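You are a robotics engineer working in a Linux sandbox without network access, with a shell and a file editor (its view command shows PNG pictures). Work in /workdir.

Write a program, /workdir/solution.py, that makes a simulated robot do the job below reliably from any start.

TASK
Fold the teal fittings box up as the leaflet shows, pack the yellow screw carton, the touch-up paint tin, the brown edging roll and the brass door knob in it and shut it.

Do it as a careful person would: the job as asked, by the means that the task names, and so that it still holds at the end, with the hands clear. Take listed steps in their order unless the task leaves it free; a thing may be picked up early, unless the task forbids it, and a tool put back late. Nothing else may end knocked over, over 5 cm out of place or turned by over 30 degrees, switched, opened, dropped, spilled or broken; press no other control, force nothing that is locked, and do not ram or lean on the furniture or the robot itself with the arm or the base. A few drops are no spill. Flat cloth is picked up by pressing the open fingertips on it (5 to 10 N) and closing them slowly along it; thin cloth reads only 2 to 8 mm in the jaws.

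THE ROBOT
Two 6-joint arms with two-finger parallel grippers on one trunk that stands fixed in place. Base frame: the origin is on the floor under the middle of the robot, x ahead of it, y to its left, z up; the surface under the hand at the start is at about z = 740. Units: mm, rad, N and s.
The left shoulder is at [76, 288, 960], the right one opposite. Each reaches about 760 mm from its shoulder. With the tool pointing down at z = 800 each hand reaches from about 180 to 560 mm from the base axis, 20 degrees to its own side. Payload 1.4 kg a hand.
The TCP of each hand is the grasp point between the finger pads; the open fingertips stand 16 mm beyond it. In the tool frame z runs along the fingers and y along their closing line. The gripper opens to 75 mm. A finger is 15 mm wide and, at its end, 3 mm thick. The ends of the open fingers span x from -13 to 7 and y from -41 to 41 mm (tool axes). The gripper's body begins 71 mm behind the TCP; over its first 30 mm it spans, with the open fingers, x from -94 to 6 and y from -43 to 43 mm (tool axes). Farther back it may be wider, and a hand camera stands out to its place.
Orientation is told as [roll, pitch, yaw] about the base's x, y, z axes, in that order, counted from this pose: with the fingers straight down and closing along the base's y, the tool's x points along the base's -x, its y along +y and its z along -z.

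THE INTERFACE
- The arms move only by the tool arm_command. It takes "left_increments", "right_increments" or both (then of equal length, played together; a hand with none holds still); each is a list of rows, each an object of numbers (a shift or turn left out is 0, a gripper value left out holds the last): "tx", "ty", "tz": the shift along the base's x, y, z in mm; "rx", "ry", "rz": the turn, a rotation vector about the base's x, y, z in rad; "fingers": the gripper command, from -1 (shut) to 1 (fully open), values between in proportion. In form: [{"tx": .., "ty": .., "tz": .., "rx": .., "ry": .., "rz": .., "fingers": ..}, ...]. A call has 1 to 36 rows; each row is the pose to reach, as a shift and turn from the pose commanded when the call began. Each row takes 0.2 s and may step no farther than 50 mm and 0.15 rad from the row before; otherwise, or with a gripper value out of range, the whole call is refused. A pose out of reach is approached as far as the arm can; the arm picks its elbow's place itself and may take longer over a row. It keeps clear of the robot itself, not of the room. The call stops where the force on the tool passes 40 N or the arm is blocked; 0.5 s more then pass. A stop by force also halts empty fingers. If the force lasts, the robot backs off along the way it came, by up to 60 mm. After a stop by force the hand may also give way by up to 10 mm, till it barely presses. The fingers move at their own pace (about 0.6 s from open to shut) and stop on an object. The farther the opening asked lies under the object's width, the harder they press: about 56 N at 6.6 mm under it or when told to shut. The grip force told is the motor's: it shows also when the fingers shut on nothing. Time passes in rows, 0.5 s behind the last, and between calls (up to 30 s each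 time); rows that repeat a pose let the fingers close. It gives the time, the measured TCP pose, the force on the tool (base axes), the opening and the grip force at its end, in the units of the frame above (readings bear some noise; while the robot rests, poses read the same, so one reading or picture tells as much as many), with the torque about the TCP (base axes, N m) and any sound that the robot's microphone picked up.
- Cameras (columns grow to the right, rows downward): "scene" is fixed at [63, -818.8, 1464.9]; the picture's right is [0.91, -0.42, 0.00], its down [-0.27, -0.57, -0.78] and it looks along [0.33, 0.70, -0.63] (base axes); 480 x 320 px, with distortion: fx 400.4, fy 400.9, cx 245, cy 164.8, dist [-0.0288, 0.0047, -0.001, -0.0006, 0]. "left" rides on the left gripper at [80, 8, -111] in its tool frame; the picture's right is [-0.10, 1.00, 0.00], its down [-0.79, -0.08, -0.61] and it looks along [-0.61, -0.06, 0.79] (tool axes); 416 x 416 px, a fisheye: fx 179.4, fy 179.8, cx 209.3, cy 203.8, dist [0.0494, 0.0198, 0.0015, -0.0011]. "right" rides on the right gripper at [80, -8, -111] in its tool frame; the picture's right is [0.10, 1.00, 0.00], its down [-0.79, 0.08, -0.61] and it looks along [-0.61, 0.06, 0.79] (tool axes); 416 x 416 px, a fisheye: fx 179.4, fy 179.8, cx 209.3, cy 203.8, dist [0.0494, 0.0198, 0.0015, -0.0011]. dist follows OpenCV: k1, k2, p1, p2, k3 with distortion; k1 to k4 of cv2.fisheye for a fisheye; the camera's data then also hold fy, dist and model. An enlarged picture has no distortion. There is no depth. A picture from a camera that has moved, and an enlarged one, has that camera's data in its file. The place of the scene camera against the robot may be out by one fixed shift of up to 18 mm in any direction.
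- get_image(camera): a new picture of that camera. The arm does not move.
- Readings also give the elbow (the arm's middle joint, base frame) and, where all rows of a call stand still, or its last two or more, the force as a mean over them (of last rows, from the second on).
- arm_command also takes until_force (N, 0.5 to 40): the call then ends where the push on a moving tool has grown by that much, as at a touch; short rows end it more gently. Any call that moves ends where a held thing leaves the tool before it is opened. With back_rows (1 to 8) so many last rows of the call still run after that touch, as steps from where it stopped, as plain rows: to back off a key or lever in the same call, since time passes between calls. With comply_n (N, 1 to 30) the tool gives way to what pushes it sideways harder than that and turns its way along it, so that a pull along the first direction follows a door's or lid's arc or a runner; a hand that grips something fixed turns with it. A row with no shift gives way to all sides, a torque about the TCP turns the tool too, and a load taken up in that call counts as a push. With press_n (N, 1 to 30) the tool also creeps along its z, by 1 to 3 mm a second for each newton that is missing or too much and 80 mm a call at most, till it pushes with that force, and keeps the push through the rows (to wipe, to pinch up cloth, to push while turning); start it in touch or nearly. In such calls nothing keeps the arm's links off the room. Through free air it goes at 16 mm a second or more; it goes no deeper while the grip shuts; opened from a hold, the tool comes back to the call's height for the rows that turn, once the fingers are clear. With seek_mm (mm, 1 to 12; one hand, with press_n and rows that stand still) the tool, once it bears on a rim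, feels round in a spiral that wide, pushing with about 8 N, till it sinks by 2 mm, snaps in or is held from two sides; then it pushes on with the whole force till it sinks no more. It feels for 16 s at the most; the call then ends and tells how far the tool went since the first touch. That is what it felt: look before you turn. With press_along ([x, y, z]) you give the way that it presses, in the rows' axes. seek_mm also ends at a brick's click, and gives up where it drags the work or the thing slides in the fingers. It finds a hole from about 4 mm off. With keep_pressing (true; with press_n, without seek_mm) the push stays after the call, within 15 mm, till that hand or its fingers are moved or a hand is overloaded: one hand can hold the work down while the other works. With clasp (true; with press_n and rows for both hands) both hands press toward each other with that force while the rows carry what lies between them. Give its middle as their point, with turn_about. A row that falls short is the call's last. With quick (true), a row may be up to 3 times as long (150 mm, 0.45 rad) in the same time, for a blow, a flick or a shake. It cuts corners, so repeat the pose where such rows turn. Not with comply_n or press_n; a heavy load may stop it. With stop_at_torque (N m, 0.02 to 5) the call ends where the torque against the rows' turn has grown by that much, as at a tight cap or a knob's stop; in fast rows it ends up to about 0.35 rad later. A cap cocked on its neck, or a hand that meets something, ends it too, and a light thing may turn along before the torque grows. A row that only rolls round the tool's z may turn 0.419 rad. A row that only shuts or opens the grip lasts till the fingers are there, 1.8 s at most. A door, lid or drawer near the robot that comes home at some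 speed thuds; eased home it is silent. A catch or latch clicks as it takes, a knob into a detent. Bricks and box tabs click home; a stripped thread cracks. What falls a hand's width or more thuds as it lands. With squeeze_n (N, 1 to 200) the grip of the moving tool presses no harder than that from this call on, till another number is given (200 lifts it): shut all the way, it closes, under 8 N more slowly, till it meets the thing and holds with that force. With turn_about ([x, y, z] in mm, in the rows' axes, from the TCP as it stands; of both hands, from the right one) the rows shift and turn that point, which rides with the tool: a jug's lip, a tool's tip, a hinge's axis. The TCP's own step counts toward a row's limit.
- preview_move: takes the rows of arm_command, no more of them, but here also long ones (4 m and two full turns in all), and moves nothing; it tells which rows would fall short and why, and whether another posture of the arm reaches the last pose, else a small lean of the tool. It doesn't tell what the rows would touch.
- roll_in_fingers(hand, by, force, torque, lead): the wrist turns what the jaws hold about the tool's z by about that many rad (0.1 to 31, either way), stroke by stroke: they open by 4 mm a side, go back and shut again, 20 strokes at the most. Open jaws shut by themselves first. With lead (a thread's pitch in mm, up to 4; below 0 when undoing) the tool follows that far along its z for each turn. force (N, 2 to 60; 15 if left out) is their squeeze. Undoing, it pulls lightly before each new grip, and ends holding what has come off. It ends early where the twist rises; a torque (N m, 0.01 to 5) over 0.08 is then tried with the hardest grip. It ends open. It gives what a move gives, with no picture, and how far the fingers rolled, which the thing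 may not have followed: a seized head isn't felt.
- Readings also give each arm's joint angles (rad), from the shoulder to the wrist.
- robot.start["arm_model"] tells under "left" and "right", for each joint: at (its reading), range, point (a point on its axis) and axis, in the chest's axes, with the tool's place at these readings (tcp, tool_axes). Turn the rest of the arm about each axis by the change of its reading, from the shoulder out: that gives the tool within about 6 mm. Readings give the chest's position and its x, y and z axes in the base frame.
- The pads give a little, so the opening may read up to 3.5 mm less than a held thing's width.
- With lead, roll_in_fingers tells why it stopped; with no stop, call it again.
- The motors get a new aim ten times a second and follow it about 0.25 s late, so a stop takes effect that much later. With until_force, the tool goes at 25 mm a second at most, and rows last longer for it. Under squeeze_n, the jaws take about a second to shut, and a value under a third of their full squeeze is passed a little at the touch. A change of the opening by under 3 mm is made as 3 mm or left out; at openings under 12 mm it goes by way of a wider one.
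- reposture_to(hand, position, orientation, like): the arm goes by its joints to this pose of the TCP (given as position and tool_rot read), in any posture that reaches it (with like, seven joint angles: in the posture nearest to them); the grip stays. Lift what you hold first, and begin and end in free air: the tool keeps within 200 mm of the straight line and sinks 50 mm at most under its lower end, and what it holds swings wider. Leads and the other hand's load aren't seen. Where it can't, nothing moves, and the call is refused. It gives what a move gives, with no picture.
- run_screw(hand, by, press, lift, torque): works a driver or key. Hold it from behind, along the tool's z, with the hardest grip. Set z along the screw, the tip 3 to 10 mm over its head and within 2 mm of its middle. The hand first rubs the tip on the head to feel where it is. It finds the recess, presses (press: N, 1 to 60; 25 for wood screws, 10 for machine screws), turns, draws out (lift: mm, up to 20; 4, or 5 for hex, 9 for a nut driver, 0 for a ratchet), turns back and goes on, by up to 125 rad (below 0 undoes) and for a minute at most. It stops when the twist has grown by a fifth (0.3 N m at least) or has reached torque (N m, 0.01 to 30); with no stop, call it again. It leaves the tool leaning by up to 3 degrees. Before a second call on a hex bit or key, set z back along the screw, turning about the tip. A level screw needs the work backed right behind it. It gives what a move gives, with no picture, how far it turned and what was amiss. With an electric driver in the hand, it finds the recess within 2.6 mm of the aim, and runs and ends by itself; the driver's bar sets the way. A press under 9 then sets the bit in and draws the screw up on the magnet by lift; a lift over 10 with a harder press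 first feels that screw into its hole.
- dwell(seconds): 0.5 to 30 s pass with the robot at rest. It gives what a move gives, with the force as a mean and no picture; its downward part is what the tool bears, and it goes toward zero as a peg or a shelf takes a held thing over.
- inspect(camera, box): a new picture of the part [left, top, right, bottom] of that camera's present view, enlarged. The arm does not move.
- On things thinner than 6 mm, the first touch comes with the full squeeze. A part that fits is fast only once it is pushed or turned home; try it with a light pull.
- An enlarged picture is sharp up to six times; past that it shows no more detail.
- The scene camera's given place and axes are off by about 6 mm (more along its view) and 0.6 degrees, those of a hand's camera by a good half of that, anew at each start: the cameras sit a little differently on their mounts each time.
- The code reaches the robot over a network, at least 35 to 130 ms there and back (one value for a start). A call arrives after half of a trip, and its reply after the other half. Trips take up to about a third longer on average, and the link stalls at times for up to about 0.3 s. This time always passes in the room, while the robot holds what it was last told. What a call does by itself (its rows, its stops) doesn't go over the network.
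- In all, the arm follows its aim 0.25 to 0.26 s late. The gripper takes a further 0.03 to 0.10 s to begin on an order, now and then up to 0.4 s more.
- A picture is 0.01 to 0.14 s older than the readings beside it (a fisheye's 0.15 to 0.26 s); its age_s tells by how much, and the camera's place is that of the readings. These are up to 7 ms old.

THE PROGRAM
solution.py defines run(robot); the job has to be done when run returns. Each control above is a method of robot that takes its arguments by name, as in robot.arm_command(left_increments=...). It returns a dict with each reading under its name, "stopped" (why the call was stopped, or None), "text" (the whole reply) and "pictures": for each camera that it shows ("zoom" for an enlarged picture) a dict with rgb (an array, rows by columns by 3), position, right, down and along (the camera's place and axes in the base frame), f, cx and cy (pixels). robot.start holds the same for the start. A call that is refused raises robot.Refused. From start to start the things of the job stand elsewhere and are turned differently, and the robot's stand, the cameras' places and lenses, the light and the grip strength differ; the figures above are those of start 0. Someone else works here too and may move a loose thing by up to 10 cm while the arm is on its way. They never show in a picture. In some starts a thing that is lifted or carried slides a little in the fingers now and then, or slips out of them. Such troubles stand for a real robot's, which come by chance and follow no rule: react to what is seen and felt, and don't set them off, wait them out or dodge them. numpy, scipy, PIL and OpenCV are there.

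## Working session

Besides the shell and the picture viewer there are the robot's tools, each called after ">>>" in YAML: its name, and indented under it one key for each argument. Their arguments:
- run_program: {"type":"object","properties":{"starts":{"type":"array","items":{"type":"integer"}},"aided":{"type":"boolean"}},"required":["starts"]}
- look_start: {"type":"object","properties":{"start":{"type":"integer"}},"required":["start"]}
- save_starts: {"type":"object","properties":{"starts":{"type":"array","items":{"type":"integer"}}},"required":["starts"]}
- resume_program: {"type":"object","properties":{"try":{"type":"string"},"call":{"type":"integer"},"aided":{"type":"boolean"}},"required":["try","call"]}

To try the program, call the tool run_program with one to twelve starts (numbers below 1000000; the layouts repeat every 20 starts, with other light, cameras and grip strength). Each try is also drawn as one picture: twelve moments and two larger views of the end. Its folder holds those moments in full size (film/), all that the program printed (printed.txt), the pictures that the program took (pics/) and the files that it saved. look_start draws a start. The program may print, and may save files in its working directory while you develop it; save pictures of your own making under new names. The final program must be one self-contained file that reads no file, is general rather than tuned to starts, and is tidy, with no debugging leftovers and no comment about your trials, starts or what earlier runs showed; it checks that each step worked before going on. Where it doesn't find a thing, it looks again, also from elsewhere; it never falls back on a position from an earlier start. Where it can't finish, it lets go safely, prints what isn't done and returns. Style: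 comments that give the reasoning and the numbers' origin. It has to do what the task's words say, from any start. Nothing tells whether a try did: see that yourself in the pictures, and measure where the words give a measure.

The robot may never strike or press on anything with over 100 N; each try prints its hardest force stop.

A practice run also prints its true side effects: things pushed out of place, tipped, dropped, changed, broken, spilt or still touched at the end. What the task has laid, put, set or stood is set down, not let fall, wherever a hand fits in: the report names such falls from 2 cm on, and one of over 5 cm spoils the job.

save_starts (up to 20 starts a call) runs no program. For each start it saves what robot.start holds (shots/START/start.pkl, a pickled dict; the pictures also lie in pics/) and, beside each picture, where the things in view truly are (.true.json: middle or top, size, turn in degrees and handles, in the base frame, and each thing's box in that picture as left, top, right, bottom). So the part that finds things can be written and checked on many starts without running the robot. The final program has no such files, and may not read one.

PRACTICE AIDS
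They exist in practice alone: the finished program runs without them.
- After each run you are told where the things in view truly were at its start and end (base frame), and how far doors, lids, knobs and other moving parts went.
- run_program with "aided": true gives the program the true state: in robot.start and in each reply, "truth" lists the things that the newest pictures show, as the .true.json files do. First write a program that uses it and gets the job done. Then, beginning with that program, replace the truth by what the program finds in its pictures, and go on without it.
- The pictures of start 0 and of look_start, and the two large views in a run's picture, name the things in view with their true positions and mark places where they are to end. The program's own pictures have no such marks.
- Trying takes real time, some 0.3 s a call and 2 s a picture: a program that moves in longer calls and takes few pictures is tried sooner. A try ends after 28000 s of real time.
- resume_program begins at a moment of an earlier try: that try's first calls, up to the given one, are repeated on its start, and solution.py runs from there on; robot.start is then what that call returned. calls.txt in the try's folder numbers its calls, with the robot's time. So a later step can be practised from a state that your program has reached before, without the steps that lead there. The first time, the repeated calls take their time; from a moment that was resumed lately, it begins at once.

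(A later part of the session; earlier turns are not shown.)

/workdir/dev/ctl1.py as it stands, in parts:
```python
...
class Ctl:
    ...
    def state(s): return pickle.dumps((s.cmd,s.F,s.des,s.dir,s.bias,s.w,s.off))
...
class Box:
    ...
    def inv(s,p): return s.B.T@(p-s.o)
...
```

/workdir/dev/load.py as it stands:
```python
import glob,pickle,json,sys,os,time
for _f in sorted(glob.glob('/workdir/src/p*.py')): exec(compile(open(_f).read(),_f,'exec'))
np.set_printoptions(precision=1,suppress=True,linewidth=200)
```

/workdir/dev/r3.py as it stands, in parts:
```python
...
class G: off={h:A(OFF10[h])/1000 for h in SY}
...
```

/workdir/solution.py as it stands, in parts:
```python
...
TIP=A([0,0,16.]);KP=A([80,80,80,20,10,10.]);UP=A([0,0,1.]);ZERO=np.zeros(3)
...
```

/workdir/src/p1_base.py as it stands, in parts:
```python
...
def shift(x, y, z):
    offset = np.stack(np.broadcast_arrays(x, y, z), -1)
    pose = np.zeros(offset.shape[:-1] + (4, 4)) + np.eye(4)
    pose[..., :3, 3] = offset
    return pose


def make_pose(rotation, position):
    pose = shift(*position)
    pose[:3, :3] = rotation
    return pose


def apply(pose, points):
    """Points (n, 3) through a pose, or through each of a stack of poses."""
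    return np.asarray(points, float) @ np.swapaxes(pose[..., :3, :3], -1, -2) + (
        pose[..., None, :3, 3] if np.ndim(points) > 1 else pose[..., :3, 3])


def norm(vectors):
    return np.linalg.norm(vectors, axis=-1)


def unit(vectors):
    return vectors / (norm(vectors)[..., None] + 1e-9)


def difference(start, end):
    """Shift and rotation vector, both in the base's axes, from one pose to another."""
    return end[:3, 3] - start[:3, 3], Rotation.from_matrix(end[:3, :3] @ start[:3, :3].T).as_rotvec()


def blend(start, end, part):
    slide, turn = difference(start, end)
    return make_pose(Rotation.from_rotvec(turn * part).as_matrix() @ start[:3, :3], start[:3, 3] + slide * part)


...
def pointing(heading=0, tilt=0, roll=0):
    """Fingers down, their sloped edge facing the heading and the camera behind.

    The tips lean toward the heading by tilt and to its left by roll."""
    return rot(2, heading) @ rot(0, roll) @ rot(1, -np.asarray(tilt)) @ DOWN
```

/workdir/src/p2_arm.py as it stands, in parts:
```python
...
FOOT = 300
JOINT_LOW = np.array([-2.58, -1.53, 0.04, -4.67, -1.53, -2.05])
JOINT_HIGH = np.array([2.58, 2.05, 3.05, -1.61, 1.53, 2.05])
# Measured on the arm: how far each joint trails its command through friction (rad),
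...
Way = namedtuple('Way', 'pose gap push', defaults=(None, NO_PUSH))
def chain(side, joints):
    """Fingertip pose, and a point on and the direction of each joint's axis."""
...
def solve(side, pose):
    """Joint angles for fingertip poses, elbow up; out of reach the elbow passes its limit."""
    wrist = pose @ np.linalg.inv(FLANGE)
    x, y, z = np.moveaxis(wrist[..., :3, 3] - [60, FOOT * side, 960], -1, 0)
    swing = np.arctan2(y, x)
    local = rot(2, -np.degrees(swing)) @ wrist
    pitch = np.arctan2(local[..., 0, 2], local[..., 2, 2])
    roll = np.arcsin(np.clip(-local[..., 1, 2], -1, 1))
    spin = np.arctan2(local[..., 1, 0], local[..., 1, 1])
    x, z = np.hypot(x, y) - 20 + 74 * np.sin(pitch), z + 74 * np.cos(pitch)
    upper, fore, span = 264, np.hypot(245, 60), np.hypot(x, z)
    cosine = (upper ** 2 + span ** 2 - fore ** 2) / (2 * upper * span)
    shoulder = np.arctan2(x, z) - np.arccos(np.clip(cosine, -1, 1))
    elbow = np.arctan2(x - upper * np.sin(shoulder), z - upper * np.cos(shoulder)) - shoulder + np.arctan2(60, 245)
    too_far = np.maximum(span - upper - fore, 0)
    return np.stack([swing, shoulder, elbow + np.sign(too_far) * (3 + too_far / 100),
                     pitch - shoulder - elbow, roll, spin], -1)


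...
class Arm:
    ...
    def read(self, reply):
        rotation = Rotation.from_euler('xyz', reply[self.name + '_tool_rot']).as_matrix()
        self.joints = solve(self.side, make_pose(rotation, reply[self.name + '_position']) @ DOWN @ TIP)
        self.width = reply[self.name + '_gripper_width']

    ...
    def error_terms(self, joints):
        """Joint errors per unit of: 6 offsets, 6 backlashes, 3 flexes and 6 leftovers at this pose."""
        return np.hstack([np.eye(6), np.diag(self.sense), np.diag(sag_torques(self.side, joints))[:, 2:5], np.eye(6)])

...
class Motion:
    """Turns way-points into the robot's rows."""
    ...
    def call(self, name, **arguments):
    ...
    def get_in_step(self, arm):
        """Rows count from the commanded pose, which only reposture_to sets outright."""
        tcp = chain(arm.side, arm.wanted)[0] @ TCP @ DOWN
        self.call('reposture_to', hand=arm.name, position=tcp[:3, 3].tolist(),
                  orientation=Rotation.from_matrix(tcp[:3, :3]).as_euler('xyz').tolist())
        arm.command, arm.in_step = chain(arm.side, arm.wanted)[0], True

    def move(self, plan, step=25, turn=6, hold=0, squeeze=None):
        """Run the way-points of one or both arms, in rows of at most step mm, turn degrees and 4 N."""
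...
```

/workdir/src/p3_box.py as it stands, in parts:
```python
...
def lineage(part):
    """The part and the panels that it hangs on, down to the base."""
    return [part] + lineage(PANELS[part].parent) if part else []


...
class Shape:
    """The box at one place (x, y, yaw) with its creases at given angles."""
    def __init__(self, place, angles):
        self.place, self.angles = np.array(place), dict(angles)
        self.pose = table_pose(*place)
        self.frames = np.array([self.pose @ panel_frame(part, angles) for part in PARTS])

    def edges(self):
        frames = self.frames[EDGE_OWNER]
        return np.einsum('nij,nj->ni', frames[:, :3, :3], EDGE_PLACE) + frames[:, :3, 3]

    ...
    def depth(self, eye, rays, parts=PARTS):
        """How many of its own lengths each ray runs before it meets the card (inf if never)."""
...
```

```bash
cd /workdir/src && cat > p4_eyes.py <<'E'
# ---------------------------------------------------------------- seeing

# The filter's state: the box's place, its creases, then per arm 21 joint errors and
# the camera's mount (shift, turn), and last the scene camera's mount.
PLACE, ANGLES = slice(0, 3), slice(3, 3 + len(CREASES))
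ERRORS = {LEFT: slice(17, 38), RIGHT: slice(38, 59)}
MOUNT = {LEFT: slice(59, 65), RIGHT: slice(65, 71), None: slice(71, 77)}
LEFTOVER = 0.003                            # rad a joint that no model of the arm explains
ARM_GUESS = [0] * 6 + [-0.0015] * 6 + [0.003, 0.008, 0.010] + [0] * 6
ARM_DOUBT = [0.04] * 6 + [0.002] * 6 + [0.002, 0.004, 0.005] + [LEFTOVER] * 6
# Red against green and blue: the card reads about -0.3, wood 0.14 and the grey robot 0.
TEAL_BELOW, WOOD_ABOVE = -0.17, 0.06
FINGER_CORNER = (5, 39, 0)                  # of the open fingers, as the hand's camera sees them


class View:
    """A picture, with what is needed to correct its camera's pose."""

    def __init__(self, picture, arm=None):
        self.side = arm and arm.side
        self.rgb = np.asarray(picture['rgb'], np.float32)
        red, rest = self.rgb[..., 0], self.rgb[..., 1:].mean(-1)
        self.teal = rest - red
        self.warmth = cv2.GaussianBlur(-self.teal, (0, 0), 0.7) / cv2.GaussianBlur(red + rest + 30, (0, 0), 0.7)
        self.focal = np.array([picture['f'], picture.get('fy', picture['f'])])
        self.middle = np.array([picture['cx'], picture['cy']])
        self.lens = picture['dist'] if picture.get('model') == 'fisheye' else None
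        axes = Rotation.from_matrix(np.c_[picture['right'], picture['down'], picture['along']]).as_matrix()
        self.given = self.pose = make_pose(axes, picture['position'])
        if arm:
            self.joints, self.terms = arm.joints, arm.error_terms(arm.joints)
            self.on_tip = np.linalg.inv(chain(arm.side, arm.joints)[0]) @ self.given

    def correct(self, state):
        mount = state[MOUNT[self.side]]
        pose = self.given
        if self.side:
            tip, self.pivots, self.axes = chain(self.side, self.joints + self.terms @ state[ERRORS[self.side]])
            pose = tip @ self.on_tip
        self.pose = pose @ make_pose(Rotation.from_rotvec(mount[3:]).as_matrix(), mount[:3])
        self.eye = self.pose[:3, 3]

    def bend(self, angle):
        return angle * np.polyval([*self.lens[::-1], 1], angle ** 2)

    def project(self, points, pose=None):
        pose = self.pose if pose is None else pose
        local = (points - pose[:3, 3]) @ pose[:3, :3]
        if self.lens is None:
            scale = 1 / np.maximum(local[..., 2], 1e-3)
        else:
            off_axis = norm(local[..., :2]) + 1e-9
            scale = self.bend(np.minimum(np.arctan2(off_axis, local[..., 2]), 1.6)) / off_axis
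        return self.middle + self.focal * local[..., :2] * scale[..., None]

    def sample(self, image, points, pose=None):
        pixels = self.project(points, pose)
        return map_coordinates(image, [pixels[..., 1], pixels[..., 0]], order=1)

    def verdicts(self):
        """Rays through every third pixel that shows card (+1) or wood (-1)."""
        verdict = card_or_wood(self.warmth[::3, ::3])
        rows, columns = np.nonzero(verdict)
        flat = (np.c_[columns, rows] * 3 - self.middle) / self.focal
        if self.lens is not None:
            angles = np.linspace(0, 1.5, 60)
            flat = unit(flat) * np.tan(np.interp(norm(flat), self.bend(angles), angles))[:, None]
        return np.c_[flat, np.ones(len(flat))] @ self.pose[:3, :3].T, verdict[rows, columns]

    def camera_slopes(self, points, across):
        """How far each point seems to move along its direction, per unit of each state that moves the camera."""
        slopes = np.zeros((len(points), MOUNT[None].stop))
        slopes[:, MOUNT[self.side]] = -np.c_[across @ self.pose[:3, :3],
                                             np.cross(points - self.eye, across) @ self.pose[:3, :3]]
        if self.side:
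            slopes[:, ERRORS[self.side]] = -turn_slopes(points, across, self.pivots, self.axes) @ self.terms
        return slopes

    def expect_edges(self, shape):
        """The edges that should show: outlines against the table, and cut edges against more card."""
        frames = shape.frames[EDGE_OWNER, :3, :3]
        outward, face = np.einsum('nij,nj->ni', frames, EDGE_NORMAL), frames[:, :, 2]
        points = shape.edges()
        rays = points - self.eye
        pixel = norm(rays) / self.focal[0]
        across = unit(np.cross(rays, np.cross(outward, face)))
        cut_width = CARD * -(unit(rays) * outward).sum(1) * EDGE_CUT
        margin = across * np.maximum(2.5 * pixel, 3)[:, None]
        in_front, before, behind = (shape.depth(self.eye, rays + k * margin) for k in (0, -1, 1))
        visible = in_front > 1 - 6 / norm(rays)
        outline = visible & (np.isfinite(before) != np.isfinite(behind))
        line = visible & np.isfinite(before + behind) & (cut_width > np.maximum(0.8 * pixel, 1.5))
        across[np.isfinite(behind)] *= -1
        # The tan core of a cut edge shows from 0.4 mm above the card's middle; else the near face bounds the teal.
        points = points - face * (np.sign((rays * face).sum(1)) * np.where(cut_width > 0, 0.4 * outline, CARD / 2))[:, None]
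        keep = outline | line
        return points[keep], across[keep], pixel[keep], line[keep], EDGE_OWNER[keep]

    def find_edges(self, shape, covariance, reach):
        """Slopes, offsets (mm) and their doubts for the edges found within reach (mm) of where they should be."""
        points, across, pixel, line, owner = self.expect_edges(shape)
        slopes = self.camera_slopes(points, across)
        hinges = np.array([shape.frames[PARTS.index(part)] @ PANELS[part].hinge for part in CREASES])
        slopes[:, :2] = across[:, :2]
        slopes[:, 2:3] = np.radians(turn_slopes(points, across, shape.pose[None, :3, 3], shape.pose[None, :3, 2]))
        slopes[:, ANGLES] = np.radians(turn_slopes(points, across, hinges[:, :3, 3], hinges[:, :3, 0])) * CARRIES[owner]
        limit = np.minimum(reach, 3 * np.sqrt(((slopes @ covariance) * slopes).sum(1))) / pixel + 1.5
        steps = np.arange(-np.ceil(limit.max(initial=1)) - 3, np.ceil(limit.max(initial=1)) + 3.1, 0.5)
        tracks = points[:, None] + across[:, None] * (pixel[:, None] * steps)[..., None]
        teal, warmth = self.sample(self.teal, tracks), self.sample(self.warmth, tracks)
        card_before, card_behind = warmth[:, :-12] < TEAL_BELOW, warmth[:, 12:] < TEAL_BELOW
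        outline_score = (teal[:, 4:-8] - teal[:, 8:-4]) * (card_before & (warmth[:, 12:] > WOOD_ABOVE))
        line_score = (np.minimum(warmth[:, 6:-6] - warmth[:, :-12], warmth[:, 6:-6] - warmth[:, 12:]) * 200
                      * (card_before & card_behind))
        score = np.where(line[:, None], line_score, outline_score)
        score = score * (score > 12) * np.clip(1 - (steps[6:-6] / limit[:, None]) ** 4, 0, 1)
        best, index = score.argmax(1), np.arange(len(score))
        window = best[:, None] + np.arange(1, 12)
        fall, rise = teal[index[:, None], window], warmth[index[:, None], window]
        high, low = fall[:, :2].mean(1), fall[:, -2:].mean(1)
        rise = np.maximum(rise - rise[:, [0, -1]].max(1)[:, None], 0) + 1e-6
        fine = np.where(line, rise @ np.arange(-5, 6) / rise.sum(1),
                        np.clip((fall.mean(1) - low) / np.maximum(high - low, 1), 0, 1) * 11 - 5.5) / 2
        found = score[index, best] > 0
        return slopes[found], ((steps[best + 6] + fine) * pixel)[found], np.hypot(0.8 * pixel, 1.0)[found]

    def outline_tally(self, shape):
        """How many points of the outline the picture bears out, and how many it belies."""
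        points, across, pixel, line, _ = self.expect_edges(shape)
        margin = across * (2.5 * pixel + 2)[:, None]
        inside, outside = (card_or_wood(self.sample(self.warmth, (points + k * margin)[~line])) for k in (-1, 1))
        return np.array([(inside - outside == 2).sum(), ((inside < 0) | (outside > 0)).sum()])


def card_or_wood(warmth):
    return (warmth < TEAL_BELOW).astype(np.float32) - (warmth > WOOD_ABOVE)


def turn_slopes(points, across, pivots, axes):
    """How far points move along their directions per rad of turn about each axis."""
    return np.einsum('njk,jk->nj', np.cross(points[:, None] - pivots, across[:, None]), axes)


def ground(xs, ys, height):
    return np.stack(np.broadcast_arrays(xs[None], ys[:, None], TABLE + height), -1)


CELL = 4                                    # mm, of all maps of the table
MAP_X, MAP_Y = np.arange(100, 900, CELL), np.arange(-700, 700, CELL)


class Eyes:
    """The Kalman filter."""

    def __init__(self, arms):
        self.arms = arms
        self.state = np.array([400, 0, 0] + [0] * len(CREASES) + ARM_GUESS * 2 + [0] * 18, float)
        self.covariance = np.diag(np.square([30, 30, 5] + [0.2] * len(CREASES) + ARM_DOUBT * 2
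                                            + ([3] * 3 + [0.005] * 3) * 2 + [12] * 3 + [0.01] * 3))
        self.publish()

    def publish(self):
        self.box = Shape(self.state[PLACE], zip(CREASES, self.state[ANGLES]))
        for side, arm in self.arms.items():
            arm.errors = self.state[ERRORS[side]].copy()

    def forget(self, index, value, doubt):
        self.covariance[index, :] = self.covariance[:, index] = 0
        self.state[index], self.covariance[index, index] = value, doubt ** 2

    def expect(self, part, angle, doubt):
        self.forget(ANGLES.start + CREASES.index(part), angle, doubt)
        self.publish()

    def expect_place(self, place, doubt):
        for index, value in enumerate(place):
            self.forget(index, value, doubt if index < 2 else doubt / 3)
        self.publish()

    def doubt(self, part):
        index = ANGLES.start + CREASES.index(part)
        return np.sqrt(self.covariance[index, index])

    def admit(self, views):
        """A hand in a new pose has new leftover errors."""
        for view in views:
            if view.side:
                for index in range(ERRORS[view.side].stop - 6, ERRORS[view.side].stop):
                    self.forget(index, 0, LEFTOVER)
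        self.aim(views)

    def aim(self, views):
        self.publish()
        for view in views:
            view.correct(self.state)

    def fit(self, views, reaches=(25, 12, 6, 3)):
        """The filter's update, iterated while the search for edges narrows and outliers lose weight."""
        prior, prior_weight = self.state.copy(), np.linalg.inv(self.covariance)
        for reach in reaches:
            slopes, offsets, doubts = map(np.concatenate, zip(
                *[view.find_edges(self.box, self.covariance, reach) for view in views]))
            step = np.zeros(len(prior))
            for _ in range(6):
                weights = 1 / (1 + ((offsets - slopes @ step) / np.maximum(doubts, reach / 4)) ** 2) / doubts ** 2
                weight = prior_weight + slopes.T @ (slopes * weights[:, None])
                step = np.linalg.solve(weight, slopes.T @ (weights * offsets) - prior_weight @ (self.state - prior))
            self.state += step
            self.aim(views)
        self.covariance = np.linalg.inv(weight)

    def scan(self, views, parts, choices):
        """Of the sets of angles for these creases, take the one whose outline covers most card and least wood."""
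        moving = [part for part in PARTS if set(parts) & set(lineage(part))]
        choices = np.reshape(choices, (-1, len(parts)))
        shapes = [Shape(self.box.place, {**self.box.angles, **dict(zip(parts, angles))}) for angles in choices]
        # Where the outlines tell nothing, the expected angles win: a degree counts as 3 mm^2.
        scores = -3 * norm(choices - [self.box.angles[part] for part in parts])
        for view in views:
            rays, verdicts = view.verdicts()
            free = np.isinf(self.box.depth(view.eye, rays, [part for part in PARTS if part not in moving]))
            rays, verdicts = rays[free], verdicts[free]
            area = (3 * norm(self.box.pose[:3, 3] - view.eye) / view.focal[0]) ** 2
            scores += [min(area, 25) * verdicts[np.isfinite(shape.depth(view.eye, rays, moving))].sum() for shape in shapes]
        return choices[scores.argmax()]

    def search(self, views, turns):
        """Slide and turn the box's outline over the whole table, as each camera sees it."""
        x, y, yaw = self.box.place
        around = np.arange(-90, 91) * CELL
        patch = ground(x + around, y + around, CARD).reshape(-1, 3)
        scores = np.zeros((len(turns), len(MAP_Y), len(MAP_X)))
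        for view in views:
            seen = card_or_wood(view.sample(view.warmth, ground(MAP_X, MAP_Y, CARD)))
            inside = np.isfinite(self.box.depth(view.eye, patch - view.eye)).reshape(181, 181).astype(np.float32)
            pattern = 2 * inside - cv2.dilate(inside, np.ones((13, 13)))
            for score, turn in zip(scores, turns):
                turned = cv2.warpAffine(pattern, cv2.getRotationMatrix2D((90, 90), -float(turn), 1), (181, 181))
                score += cv2.filter2D(seen, -1, turned, borderType=cv2.BORDER_CONSTANT)
        turn, row, column = np.unravel_index(scores.argmax(), scores.shape)
        return MAP_X[column], MAP_Y[row], yaw + turns[turn]

    def agrees(self, views):
        borne_out, belied = sum(view.outline_tally(self.box) for view in views)
        return borne_out >= 15 and belied < 0.12 * borne_out

    def fit_mount(self, views):
        """The open fingertips stand in every picture of a hand and show how its camera really sits."""
        view, offsets = views[0], np.arange(-12, 12, 0.25)
        for sign in (1, -1):
            corner = np.array(FINGER_CORNER) * [1, sign, 1]
            right = unit(np.cross(view.on_tip[:3, 1], corner - view.on_tip[:3, 3]))
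            down = unit(np.cross(corner - view.on_tip[:3, 3], right))
            patch = corner + offsets[None, :, None] * right + offsets[:, None, None] * down
            # Only the finger is dark in all the pictures.
            light = np.percentile([v.sample(v.rgb.sum(-1), patch, v.on_tip) for v in views], 70, axis=0)
            dark = light < (np.percentile(light[-30:], 10) + np.median(light[:15])) / 2
            top = np.argmax(dark.sum(1) >= 6)
            if not 0 < top < 80:
                continue
            seen = np.array([offsets[np.nonzero(dark[top:top + 10])[1]].mean(), offsets[top]])
            across, arm = np.array([right, down]), corner - view.on_tip[:3, 3]
            slopes = np.zeros((2, len(self.state)))
            slopes[:, MOUNT[view.side]] = -np.c_[across @ view.on_tip[:3, :3], np.cross(arm, across) @ view.on_tip[:3, :3]]
            gain = self.covariance @ slopes.T @ np.linalg.inv(slopes @ self.covariance @ slopes.T + 0.4 ** 2 * np.eye(2))
            self.state += gain @ (seen - slopes @ self.state)
            self.covariance -= gain @ slopes @ self.covariance
        self.publish()


E
cat > p5_room.py <<'E'
# ---------------------------------------------------------------- keeping clear

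# The hand as balls in the fingertips' frame: x, y, z, radius, and the share of the opening added to y.
HAND = np.array([(0, 0, -8, 8, k / 2) for k in (1, -1)] + [(-30, 4 * k, -42, 12, k / 2) for k in (1, -1)]
                + [(x, y * k, z, 12, 0) for x, y, z in ((-91, 43, -124), (-3, 55, -113), (-47, 50, -118), (-75, 25, -85))
                   for k in (1, -1)]
                + [(-47, 0, -150, 38, 0), (-47, 0, -217, 55, 0), (86, 0, -135, 22, 0), (50, 0, -151, 10, 0), (20, 0, -158, 10, 0)])
FINGER_BALLS = 4
TRUNK_X, TRUNK_Z = 160, 880                 # the robot's own mounting block
AMPLE = 20                                  # mm of clearance past which more is no better


def balls(side, poses, gap):
    """Centres and radii of balls that hold the hand and the forearm, and the joint angles."""
    joints = solve(side, poses)
    pivots = chain(side, joints)[1]
    hand = apply(poses, HAND[:, :3] + np.outer(HAND[:, 4], [0, gap, 0]))
    forearm = pivots[..., 3:4, :] + np.linspace(0, 1, 5)[:, None] * (pivots[..., 2:3, :] - pivots[..., 3:4, :])
    return np.concatenate([hand, forearm], -2), np.r_[HAND[:, 3], 60, [38] * 4], joints


def gap_between(centres, radii, others, other_radii):
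    """Least distance between two sets of balls, for each of a stack of the first."""
    distances = norm(centres[..., :, None, :] - others[..., None, :, :])
    return (distances - radii[:, None] - other_radii).min((-1, -2))


class Room:
    """What stands on the table, and where the table ends."""

    def __init__(self):
        self.free = np.full((len(MAP_Y), len(MAP_X)), 200.0)    # distance to anything that must stay untouched
        self.edge = (0, 0)                                      # the near edge, as x = a y + b
        self.things = {}                                        # name: x, y, yaw

    def distance(self, points):
        rows = np.clip((points[..., 1] - MAP_Y[0]) / CELL + 0.5, 0, len(MAP_Y) - 1).astype(int)
        columns = np.clip((points[..., 0] - MAP_X[0]) / CELL + 0.5, 0, len(MAP_X) - 1).astype(int)
        return self.free[rows, columns]

    def inside_edge(self, points):
        return points[..., 0] - np.polyval(self.edge, points[..., 1])

    def clearance(self, side, poses, gap=40, things=()):
        """The tightest margin at each pose, in mm; a joint's last rad counts as 150 mm."""
        centres, radii, joints = balls(side, poses, gap)
        x, z = centres[..., 0], centres[..., 2]
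        margins = [150 * (np.minimum(joints - JOINT_LOW, JOINT_HIGH - joints) - 0.05),
                   75 * (2.8 - joints[..., 2:3]),
                   np.maximum(x - TRUNK_X, z - TRUNK_Z) - np.minimum(radii, 25) - 5,
                   2 * (z - radii - TABLE)[..., FINGER_BALLS:],
                   np.maximum(self.distance(centres), z - TABLE - 280) - radii - 8]
        margins += [np.maximum(norm(centres[..., :2] - self.things[name][:2]) - 34, z - TABLE - 30) - radii
                    for name in things]
        return np.concatenate(margins, -1).min(-1)


E
cd /workdir; python3 - <<'E'
exec(open('dev/load.py').read())
V=[(400,400,900,0,0,0),(480,260,900,0,30,0),(440,150,900,-70,0,0),(420,260,900,85,0,0),
(380,60,820,-30,0,0),(420,110,820,0,20,-40),(430,60,820,0,25,35),(510,60,830,-25,35,0),(340,120,820,-110,0,0),(420,80,820,55,-15,0)]
r=Room()
for v in V:
    T=shift(*v[:3])@pointing(*v[3:]); print(v,r.clearance(1,T,75).round(),np.round(solve(1,T),2).tolist())
E
```

```text
(400, 400, 900, 0, 0, 0) 44.0 [0.25, 0.5, 1.45, -1.95, -0.0, -0.25]
(480, 260, 900, 0, 30, 0) 73.0 [-0.11, 0.27, 1.83, -2.62, 0.05, 0.09]
(440, 150, 900, -70, 0, 0) 28.0 [-0.45, 0.68, 1.16, -1.84, -0.0, -0.77]
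(420, 260, 900, 85, 0, 0) 52.0 [0.01, 0.37, 1.63, -2.01, -0.0, 1.47]
(380, 60, 820, -30, 0, 0) 67.0 [-0.63, 0.76, 1.35, -2.11, -0.0, 0.11]
(420, 110, 820, 0, 20, -40) 47.0 [-0.2, 0.41, 2.17, -3.15, -0.55, 0.5]
(430, 60, 820, 0, 25, 35) 41.0 [-0.8, 1.0, 1.04, -1.94, 0.73, 0.71]
(510, 60, 830, -25, 35, 0) 86.0 [-0.5, 0.62, 1.65, -2.87, 0.04, 0.05]
(340, 120, 820, -110, 0, 0) 66.0 [-0.7, 0.41, 1.92, -2.33, -0.0, -1.22]
(420, 80, 820, 55, -15, 0) 66.0 [-0.34, 0.78, 1.39, -2.1, -0.25, 1.29]
```

```bash
cd /workdir/src && python3 - <<'E'
s=open('p2_arm.py').read()
s=s.replace("""JOINT_LOW = np.array([-2.58, -1.53, 0.04, -4.67, -1.53, -2.05])
JOINT_HIGH = np.array([2.58, 2.05, 3.05, -1.61, 1.53, 2.05])""","""# The joints' ranges; the elbow is also kept from going straight and from folding onto itself.
JOINT_LOW = np.array([-2.58, -1.53, 0.45, -4.67, -1.53, -2.05])
JOINT_HIGH = np.array([2.58, 2.05, 2.88, -1.61, 1.53, 2.05])""")
s=s.replace("""    return np.stack([swing, shoulder, elbow + np.sign(too_far) * (3 + too_far / 100),
                     pitch - shoulder - elbow, roll, spin], -1)""","""    return np.stack([swing, shoulder, elbow - too_far / 100, pitch - shoulder - elbow, roll, spin], -1)""")
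open('p2_arm.py','w').write(s)
s=open('p5_room.py').read()
s=s.replace("""                   75 * (2.8 - joints[..., 2:3]),\n""","")
open('p5_room.py','w').write(s)
E
cat > p6_worker.py <<'E'
# ---------------------------------------------------------------- getting about

def mirrored(side, x, y, z, heading, tilt, roll):
    """A pose given for the left hand, for either hand."""
    return shift(x, y * side, z) @ pointing(heading * side, tilt, roll * side)


# Out of the other arm's way, with the camera turned to the box.
REST = (300, 470, 860, 25, 0, -25)
# First the table from high up, then the blank from low down, in poses as varied as those of the work.
HIGH_VIEWS = [(340, 230, 930, -20, 0, 0), (440, 150, 900, -70, 0, 0), (490, 260, 900, 0, 30, 0),
              (420, 260, 900, 85, 0, 0), (400, 420, 900, 10, 0, 0)]
LOW_VIEWS = [(420, 110, 820, 0, 20, -40), (490, 60, 830, -25, 35, 0), (430, 60, 820, 0, 25, 35),
             (380, 40, 820, -30, 0, 0), (420, 80, 820, 55, -15, 0), (340, 120, 820, -110, 0, 0)]


class Worker:
    """Moves about and looks, whatever the job."""

    def __init__(self, robot):
        self.motion = Motion(robot)
        self.arms = self.motion.arms
        self.move, self.settle = self.motion.move, self.motion.settle
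        self.eyes = Eyes(self.arms)
        self.room = Room()
        self.scene = View(robot.start['pictures']['scene'])

    @property
    def box(self):
        return self.eyes.box

    def other(self, arm):
        return self.arms[-arm.side]

    def route(self, arm, goal):
        """Up, across by the joints and down again, as low as the box, the room and the other arm allow."""
        start, other = arm.aim(), self.other(arm)
        others = balls(other.side, other.aim(), other.width)[:2]
        card, home = self.box.points()[::2], np.array([330, 330 * arm.side])
        best = -np.inf, None
        for back, height in itertools.product((0, 50, 120), (815, 850, 890, 940, 1000)):
            ends = [make_pose(pose[:3, :3], [*(pose[:2, 3] + back * unit(home - pose[:2, 3])), max(pose[2, 3], height)])
                    for pose in (start, goal)]
            first, last = solve(arm.side, np.array(ends))
            across = chain(arm.side, np.linspace(first, last, int(abs(last - first).max() / 0.15) + 2))[0]
            poses = np.array([blend(start, ends[0], 0.6), *ends, *across, blend(goal, ends[1], 0.6)])
            centres, radii, _ = balls(arm.side, poses, max(arm.gap, 40))
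            # Near its two ends a path may be as close to the card as they are.
            leeway = np.maximum(0, 45 - np.minimum(*[norm(poses[:, :3, 3] - end[:3, 3]) for end in (start, goal)]))
            score = min(AMPLE, self.room.clearance(arm.side, poses, arm.gap, self.room.things).min(),
                        gap_between(centres, radii, *others).min() - 15,
                        (gap_between(centres, radii, card, 0) + leeway).min()) - height / 60 - back / 30
            if score > best[0]:
                best = score, [ends[0], *across[1:-1], ends[1], goal]
        return best[1]

    def travel(self, arm, goal, gap=None):
        self.move({arm: [Way(pose, gap) for pose in self.route(arm, goal)]}, step=35, turn=7, hold=1, squeeze=200)
        if not arm.in_step:
            self.motion.get_in_step(arm)

    def rest(self, arm):
        pose = mirrored(arm.side, *REST)
        if norm(arm.aim()[:3, 3] - pose[:3, 3]) > 20:
            self.travel(arm, pose, 75)

    def picture(self, arm):
        return View(self.motion.call('get_image', camera=arm.name)['pictures'][arm.name], arm)

    def scene_picture(self):
        """The scene camera's view of the box, enlarged."""
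        self.scene.correct(self.eyes.state)
        pixels = self.scene.project(self.box.points())
        low, high = np.clip([pixels.min(0) - 25, pixels.max(0) + 25], 0, self.scene.rgb.shape[1::-1]).astype(int)
        return View(self.motion.call('inspect', camera='scene', box=[*low.tolist(), *high.tolist()])['pictures']['zoom'])


E
cat > build.sh <<'E'
# sh src/build.sh [dev tail]
cd /workdir; cat src/p*.py > solution.py; [ -n "$1" ] && cat dev/devlog.py dev/$1.py >> solution.py; true
E
cat > ../dev/devlog.py <<'E'

# ======== dev logging
import pickle, sys, os, time
np.set_printoptions(precision=1,suppress=True,linewidth=200)
LOG=[]; NCALL=[0]; TRUTH={}
_call=Motion.call
def _logged(self,name,**kw):
    r=_call(self,name,**kw); NCALL[0]+=1
    for t in r.get('truth',[]): TRUTH[t['name']]=(NCALL[0],t)
    LOG.append(dict(n=NCALL[0],name=name,kw=kw,r=r,sense={s:a.sense.copy() for s,a in self.arms.items()},errors={s:a.errors.copy() for s,a in self.arms.items()},wanted={s:a.wanted.copy() for s,a in self.arms.items()}))
    odd=[l for l in r['text'].split('\n') if l and not l.startswith(('stops so far','t:','left_','right_','chest','left joints','right joints'))]
    if odd and name=='arm_command': print('   !!',NCALL[0],[o[:150] for o in odd])
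    return r
Motion.call=_logged
def save(robot): pickle.dump((dict(robot.start),LOG),open('log.pkl','wb'))
E
cat > ../dev/s1.py <<'E'
def run(robot):
    try:
        w=Worker(robot)
        for a in w.arms.values(): w.motion.get_in_step(a)
        w.rest(w.arms[RIGHT])
        for s in(LEFT,RIGHT):
            a=w.arms[s]
            for v in HIGH_VIEWS+LOW_VIEWS:
                w.travel(a,mirrored(s,*v),75); w.picture(a)
            w.rest(a); w.picture(a)
        w.scene_picture()
    finally: save(robot)
E
cd /workdir; sh src/build.sh s1
cat > dev/fake.py <<'E'
"""ideal robot for dry runs"""
class Fake:
    class Refused(Exception): pass
    def __init__(s,st):
        s.start=st; s.s=dict(st,text='',stopped=None); s.n=0; s.notes=[]
        s.c={k:make_pose(Rotation.from_euler('xyz',st[h+'_tool_rot']).as_matrix(),st[h+'_position'])@DOWN for k,h in SIDE_NAME.items()}
        s.watch=None
    def rep(s):
        s.n+=1
        for k,h in SIDE_NAME.items():
            T=s.c[k]@DOWN; s.s[h+'_position']=list(T[:3,3]); s.s[h+'_tool_rot']=list(Rotation.from_matrix(T[:3,:3]).as_euler('xyz'))
        return dict(s.s)
    def reposture_to(s,hand,position,orientation,**k):
        s.c[1 if hand=='left' else -1]=make_pose(Rotation.from_euler('xyz',orientation).as_matrix(),position)@DOWN; return s.rep()
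    def arm_command(s,**kw):
        tr={k:[s.c[k]] for k in SIDE_NAME}; gaps={k:[s.s[h+'_gripper_width']] for k,h in SIDE_NAME.items()}
        for k,h in SIDE_NAME.items():
            rows=kw.get(h+'_increments')
            if not rows: continue
            assert len(rows)<=36; T0=s.c[k]
            for r in rows:
                T=make_pose(Rotation.from_rotvec([r['r'+x] for x in 'xyz']).as_matrix()@T0[:3,:3],T0[:3,3]+[r['t'+x] for x in 'xyz'])
                d,w=difference(tr[k][-1],T); assert norm(d)<=50 and norm(w)<=0.15
                tr[k].append(T)
                if 'fingers' in r: s.s[h+'_gripper_width']=(r['fingers']+1)*37.5
                gaps[k].append(s.s[h+'_gripper_width'])
            s.c[k]=T
        n=max(map(len,tr.values())); s.s['t']+=0.2*n+0.3
        if s.watch: s.watch({k:np.array(v+v[-1:]*(n-len(v)))@TIP for k,v in tr.items()},{k:v+v[-1:]*(n-len(v)) for k,v in gaps.items()})
        return s.rep()
    def inspect(s,**k): r=s.rep(); r['pictures']={'zoom':s.start['pictures']['scene']}; return r
    def __getattr__(s,n): return lambda **k: s.rep()
E
python3 - <<'E'
import os,pickle
exec(open('solution.py').read()); exec(open('dev/fake.py').read())
os.chdir('/tmp')
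for k in(0,12,14):
    f=Fake(pickle.load(open(f'/workdir/shots/{k}/start.pkl','rb'))); G=[]
    def watch(tr,g):
        a,b=balls(1,tr[1],75),balls(-1,tr[-1],75); G.append((gap_between(a[0],a[1],b[0],b[1]).min(),min(Room().clearance(s,tr[s]).min() for s in tr),min(tr[s][:,2,3].min() for s in tr)))
    f.watch=watch; t=time.time(); run(f); print(f.n,f.s['t'],np.min(G,0),time.time()-t)
E
```

```text
Traceback (most recent call last):
  File "<stdin>", line 8, in <module>
  File "<string>", line 858, in run
  File "<string>", line 787, in __init__
  File "<string>", line 597, in __init__
  File "<string>", line 600, in publish
  File "<string>", line 412, in __init__
  File "<string>", line 394, in panel_frame
TypeError: 'zip' object is not subscriptable
```

```bash
cd /workdir; sed -i 's/self.pose @ panel_frame(part, angles) for part in PARTS/self.pose @ panel_frame(part, self.angles) for part in PARTS/' src/p3_box.py; sh src/build.sh s1; python3 - <<'E'
import os,pickle
exec(open('solution.py').read()); exec(open('dev/fake.py').read())
os.chdir('/tmp')
for k in(0,12,14):
    f=Fake(pickle.load(open(f'/workdir/shots/{k}/start.pkl','rb'))); G=[]
    def watch(tr,g):
        a,b=balls(1,tr[1],75),balls(-1,tr[-1],75); G.append((gap_between(a[0],a[1],b[0],b[1]).min(),min(Room().clearance(s,tr[s]).min() for s in tr),min(tr[s][:,2,3].min() for s in tr)))
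    f.watch=watch; t=time.time(); run(f); print(f.n,f.s['t'],np.min(G,0),time.time()-t)
E
```

```text
54 103.5 [115.7  17.  806. ] 3.3333089351654053
54 103.3 [334.4  25.6 806. ] 3.0953874588012695
54 101.1 [334.4  20.9 806. ] 3.10587739944458
```

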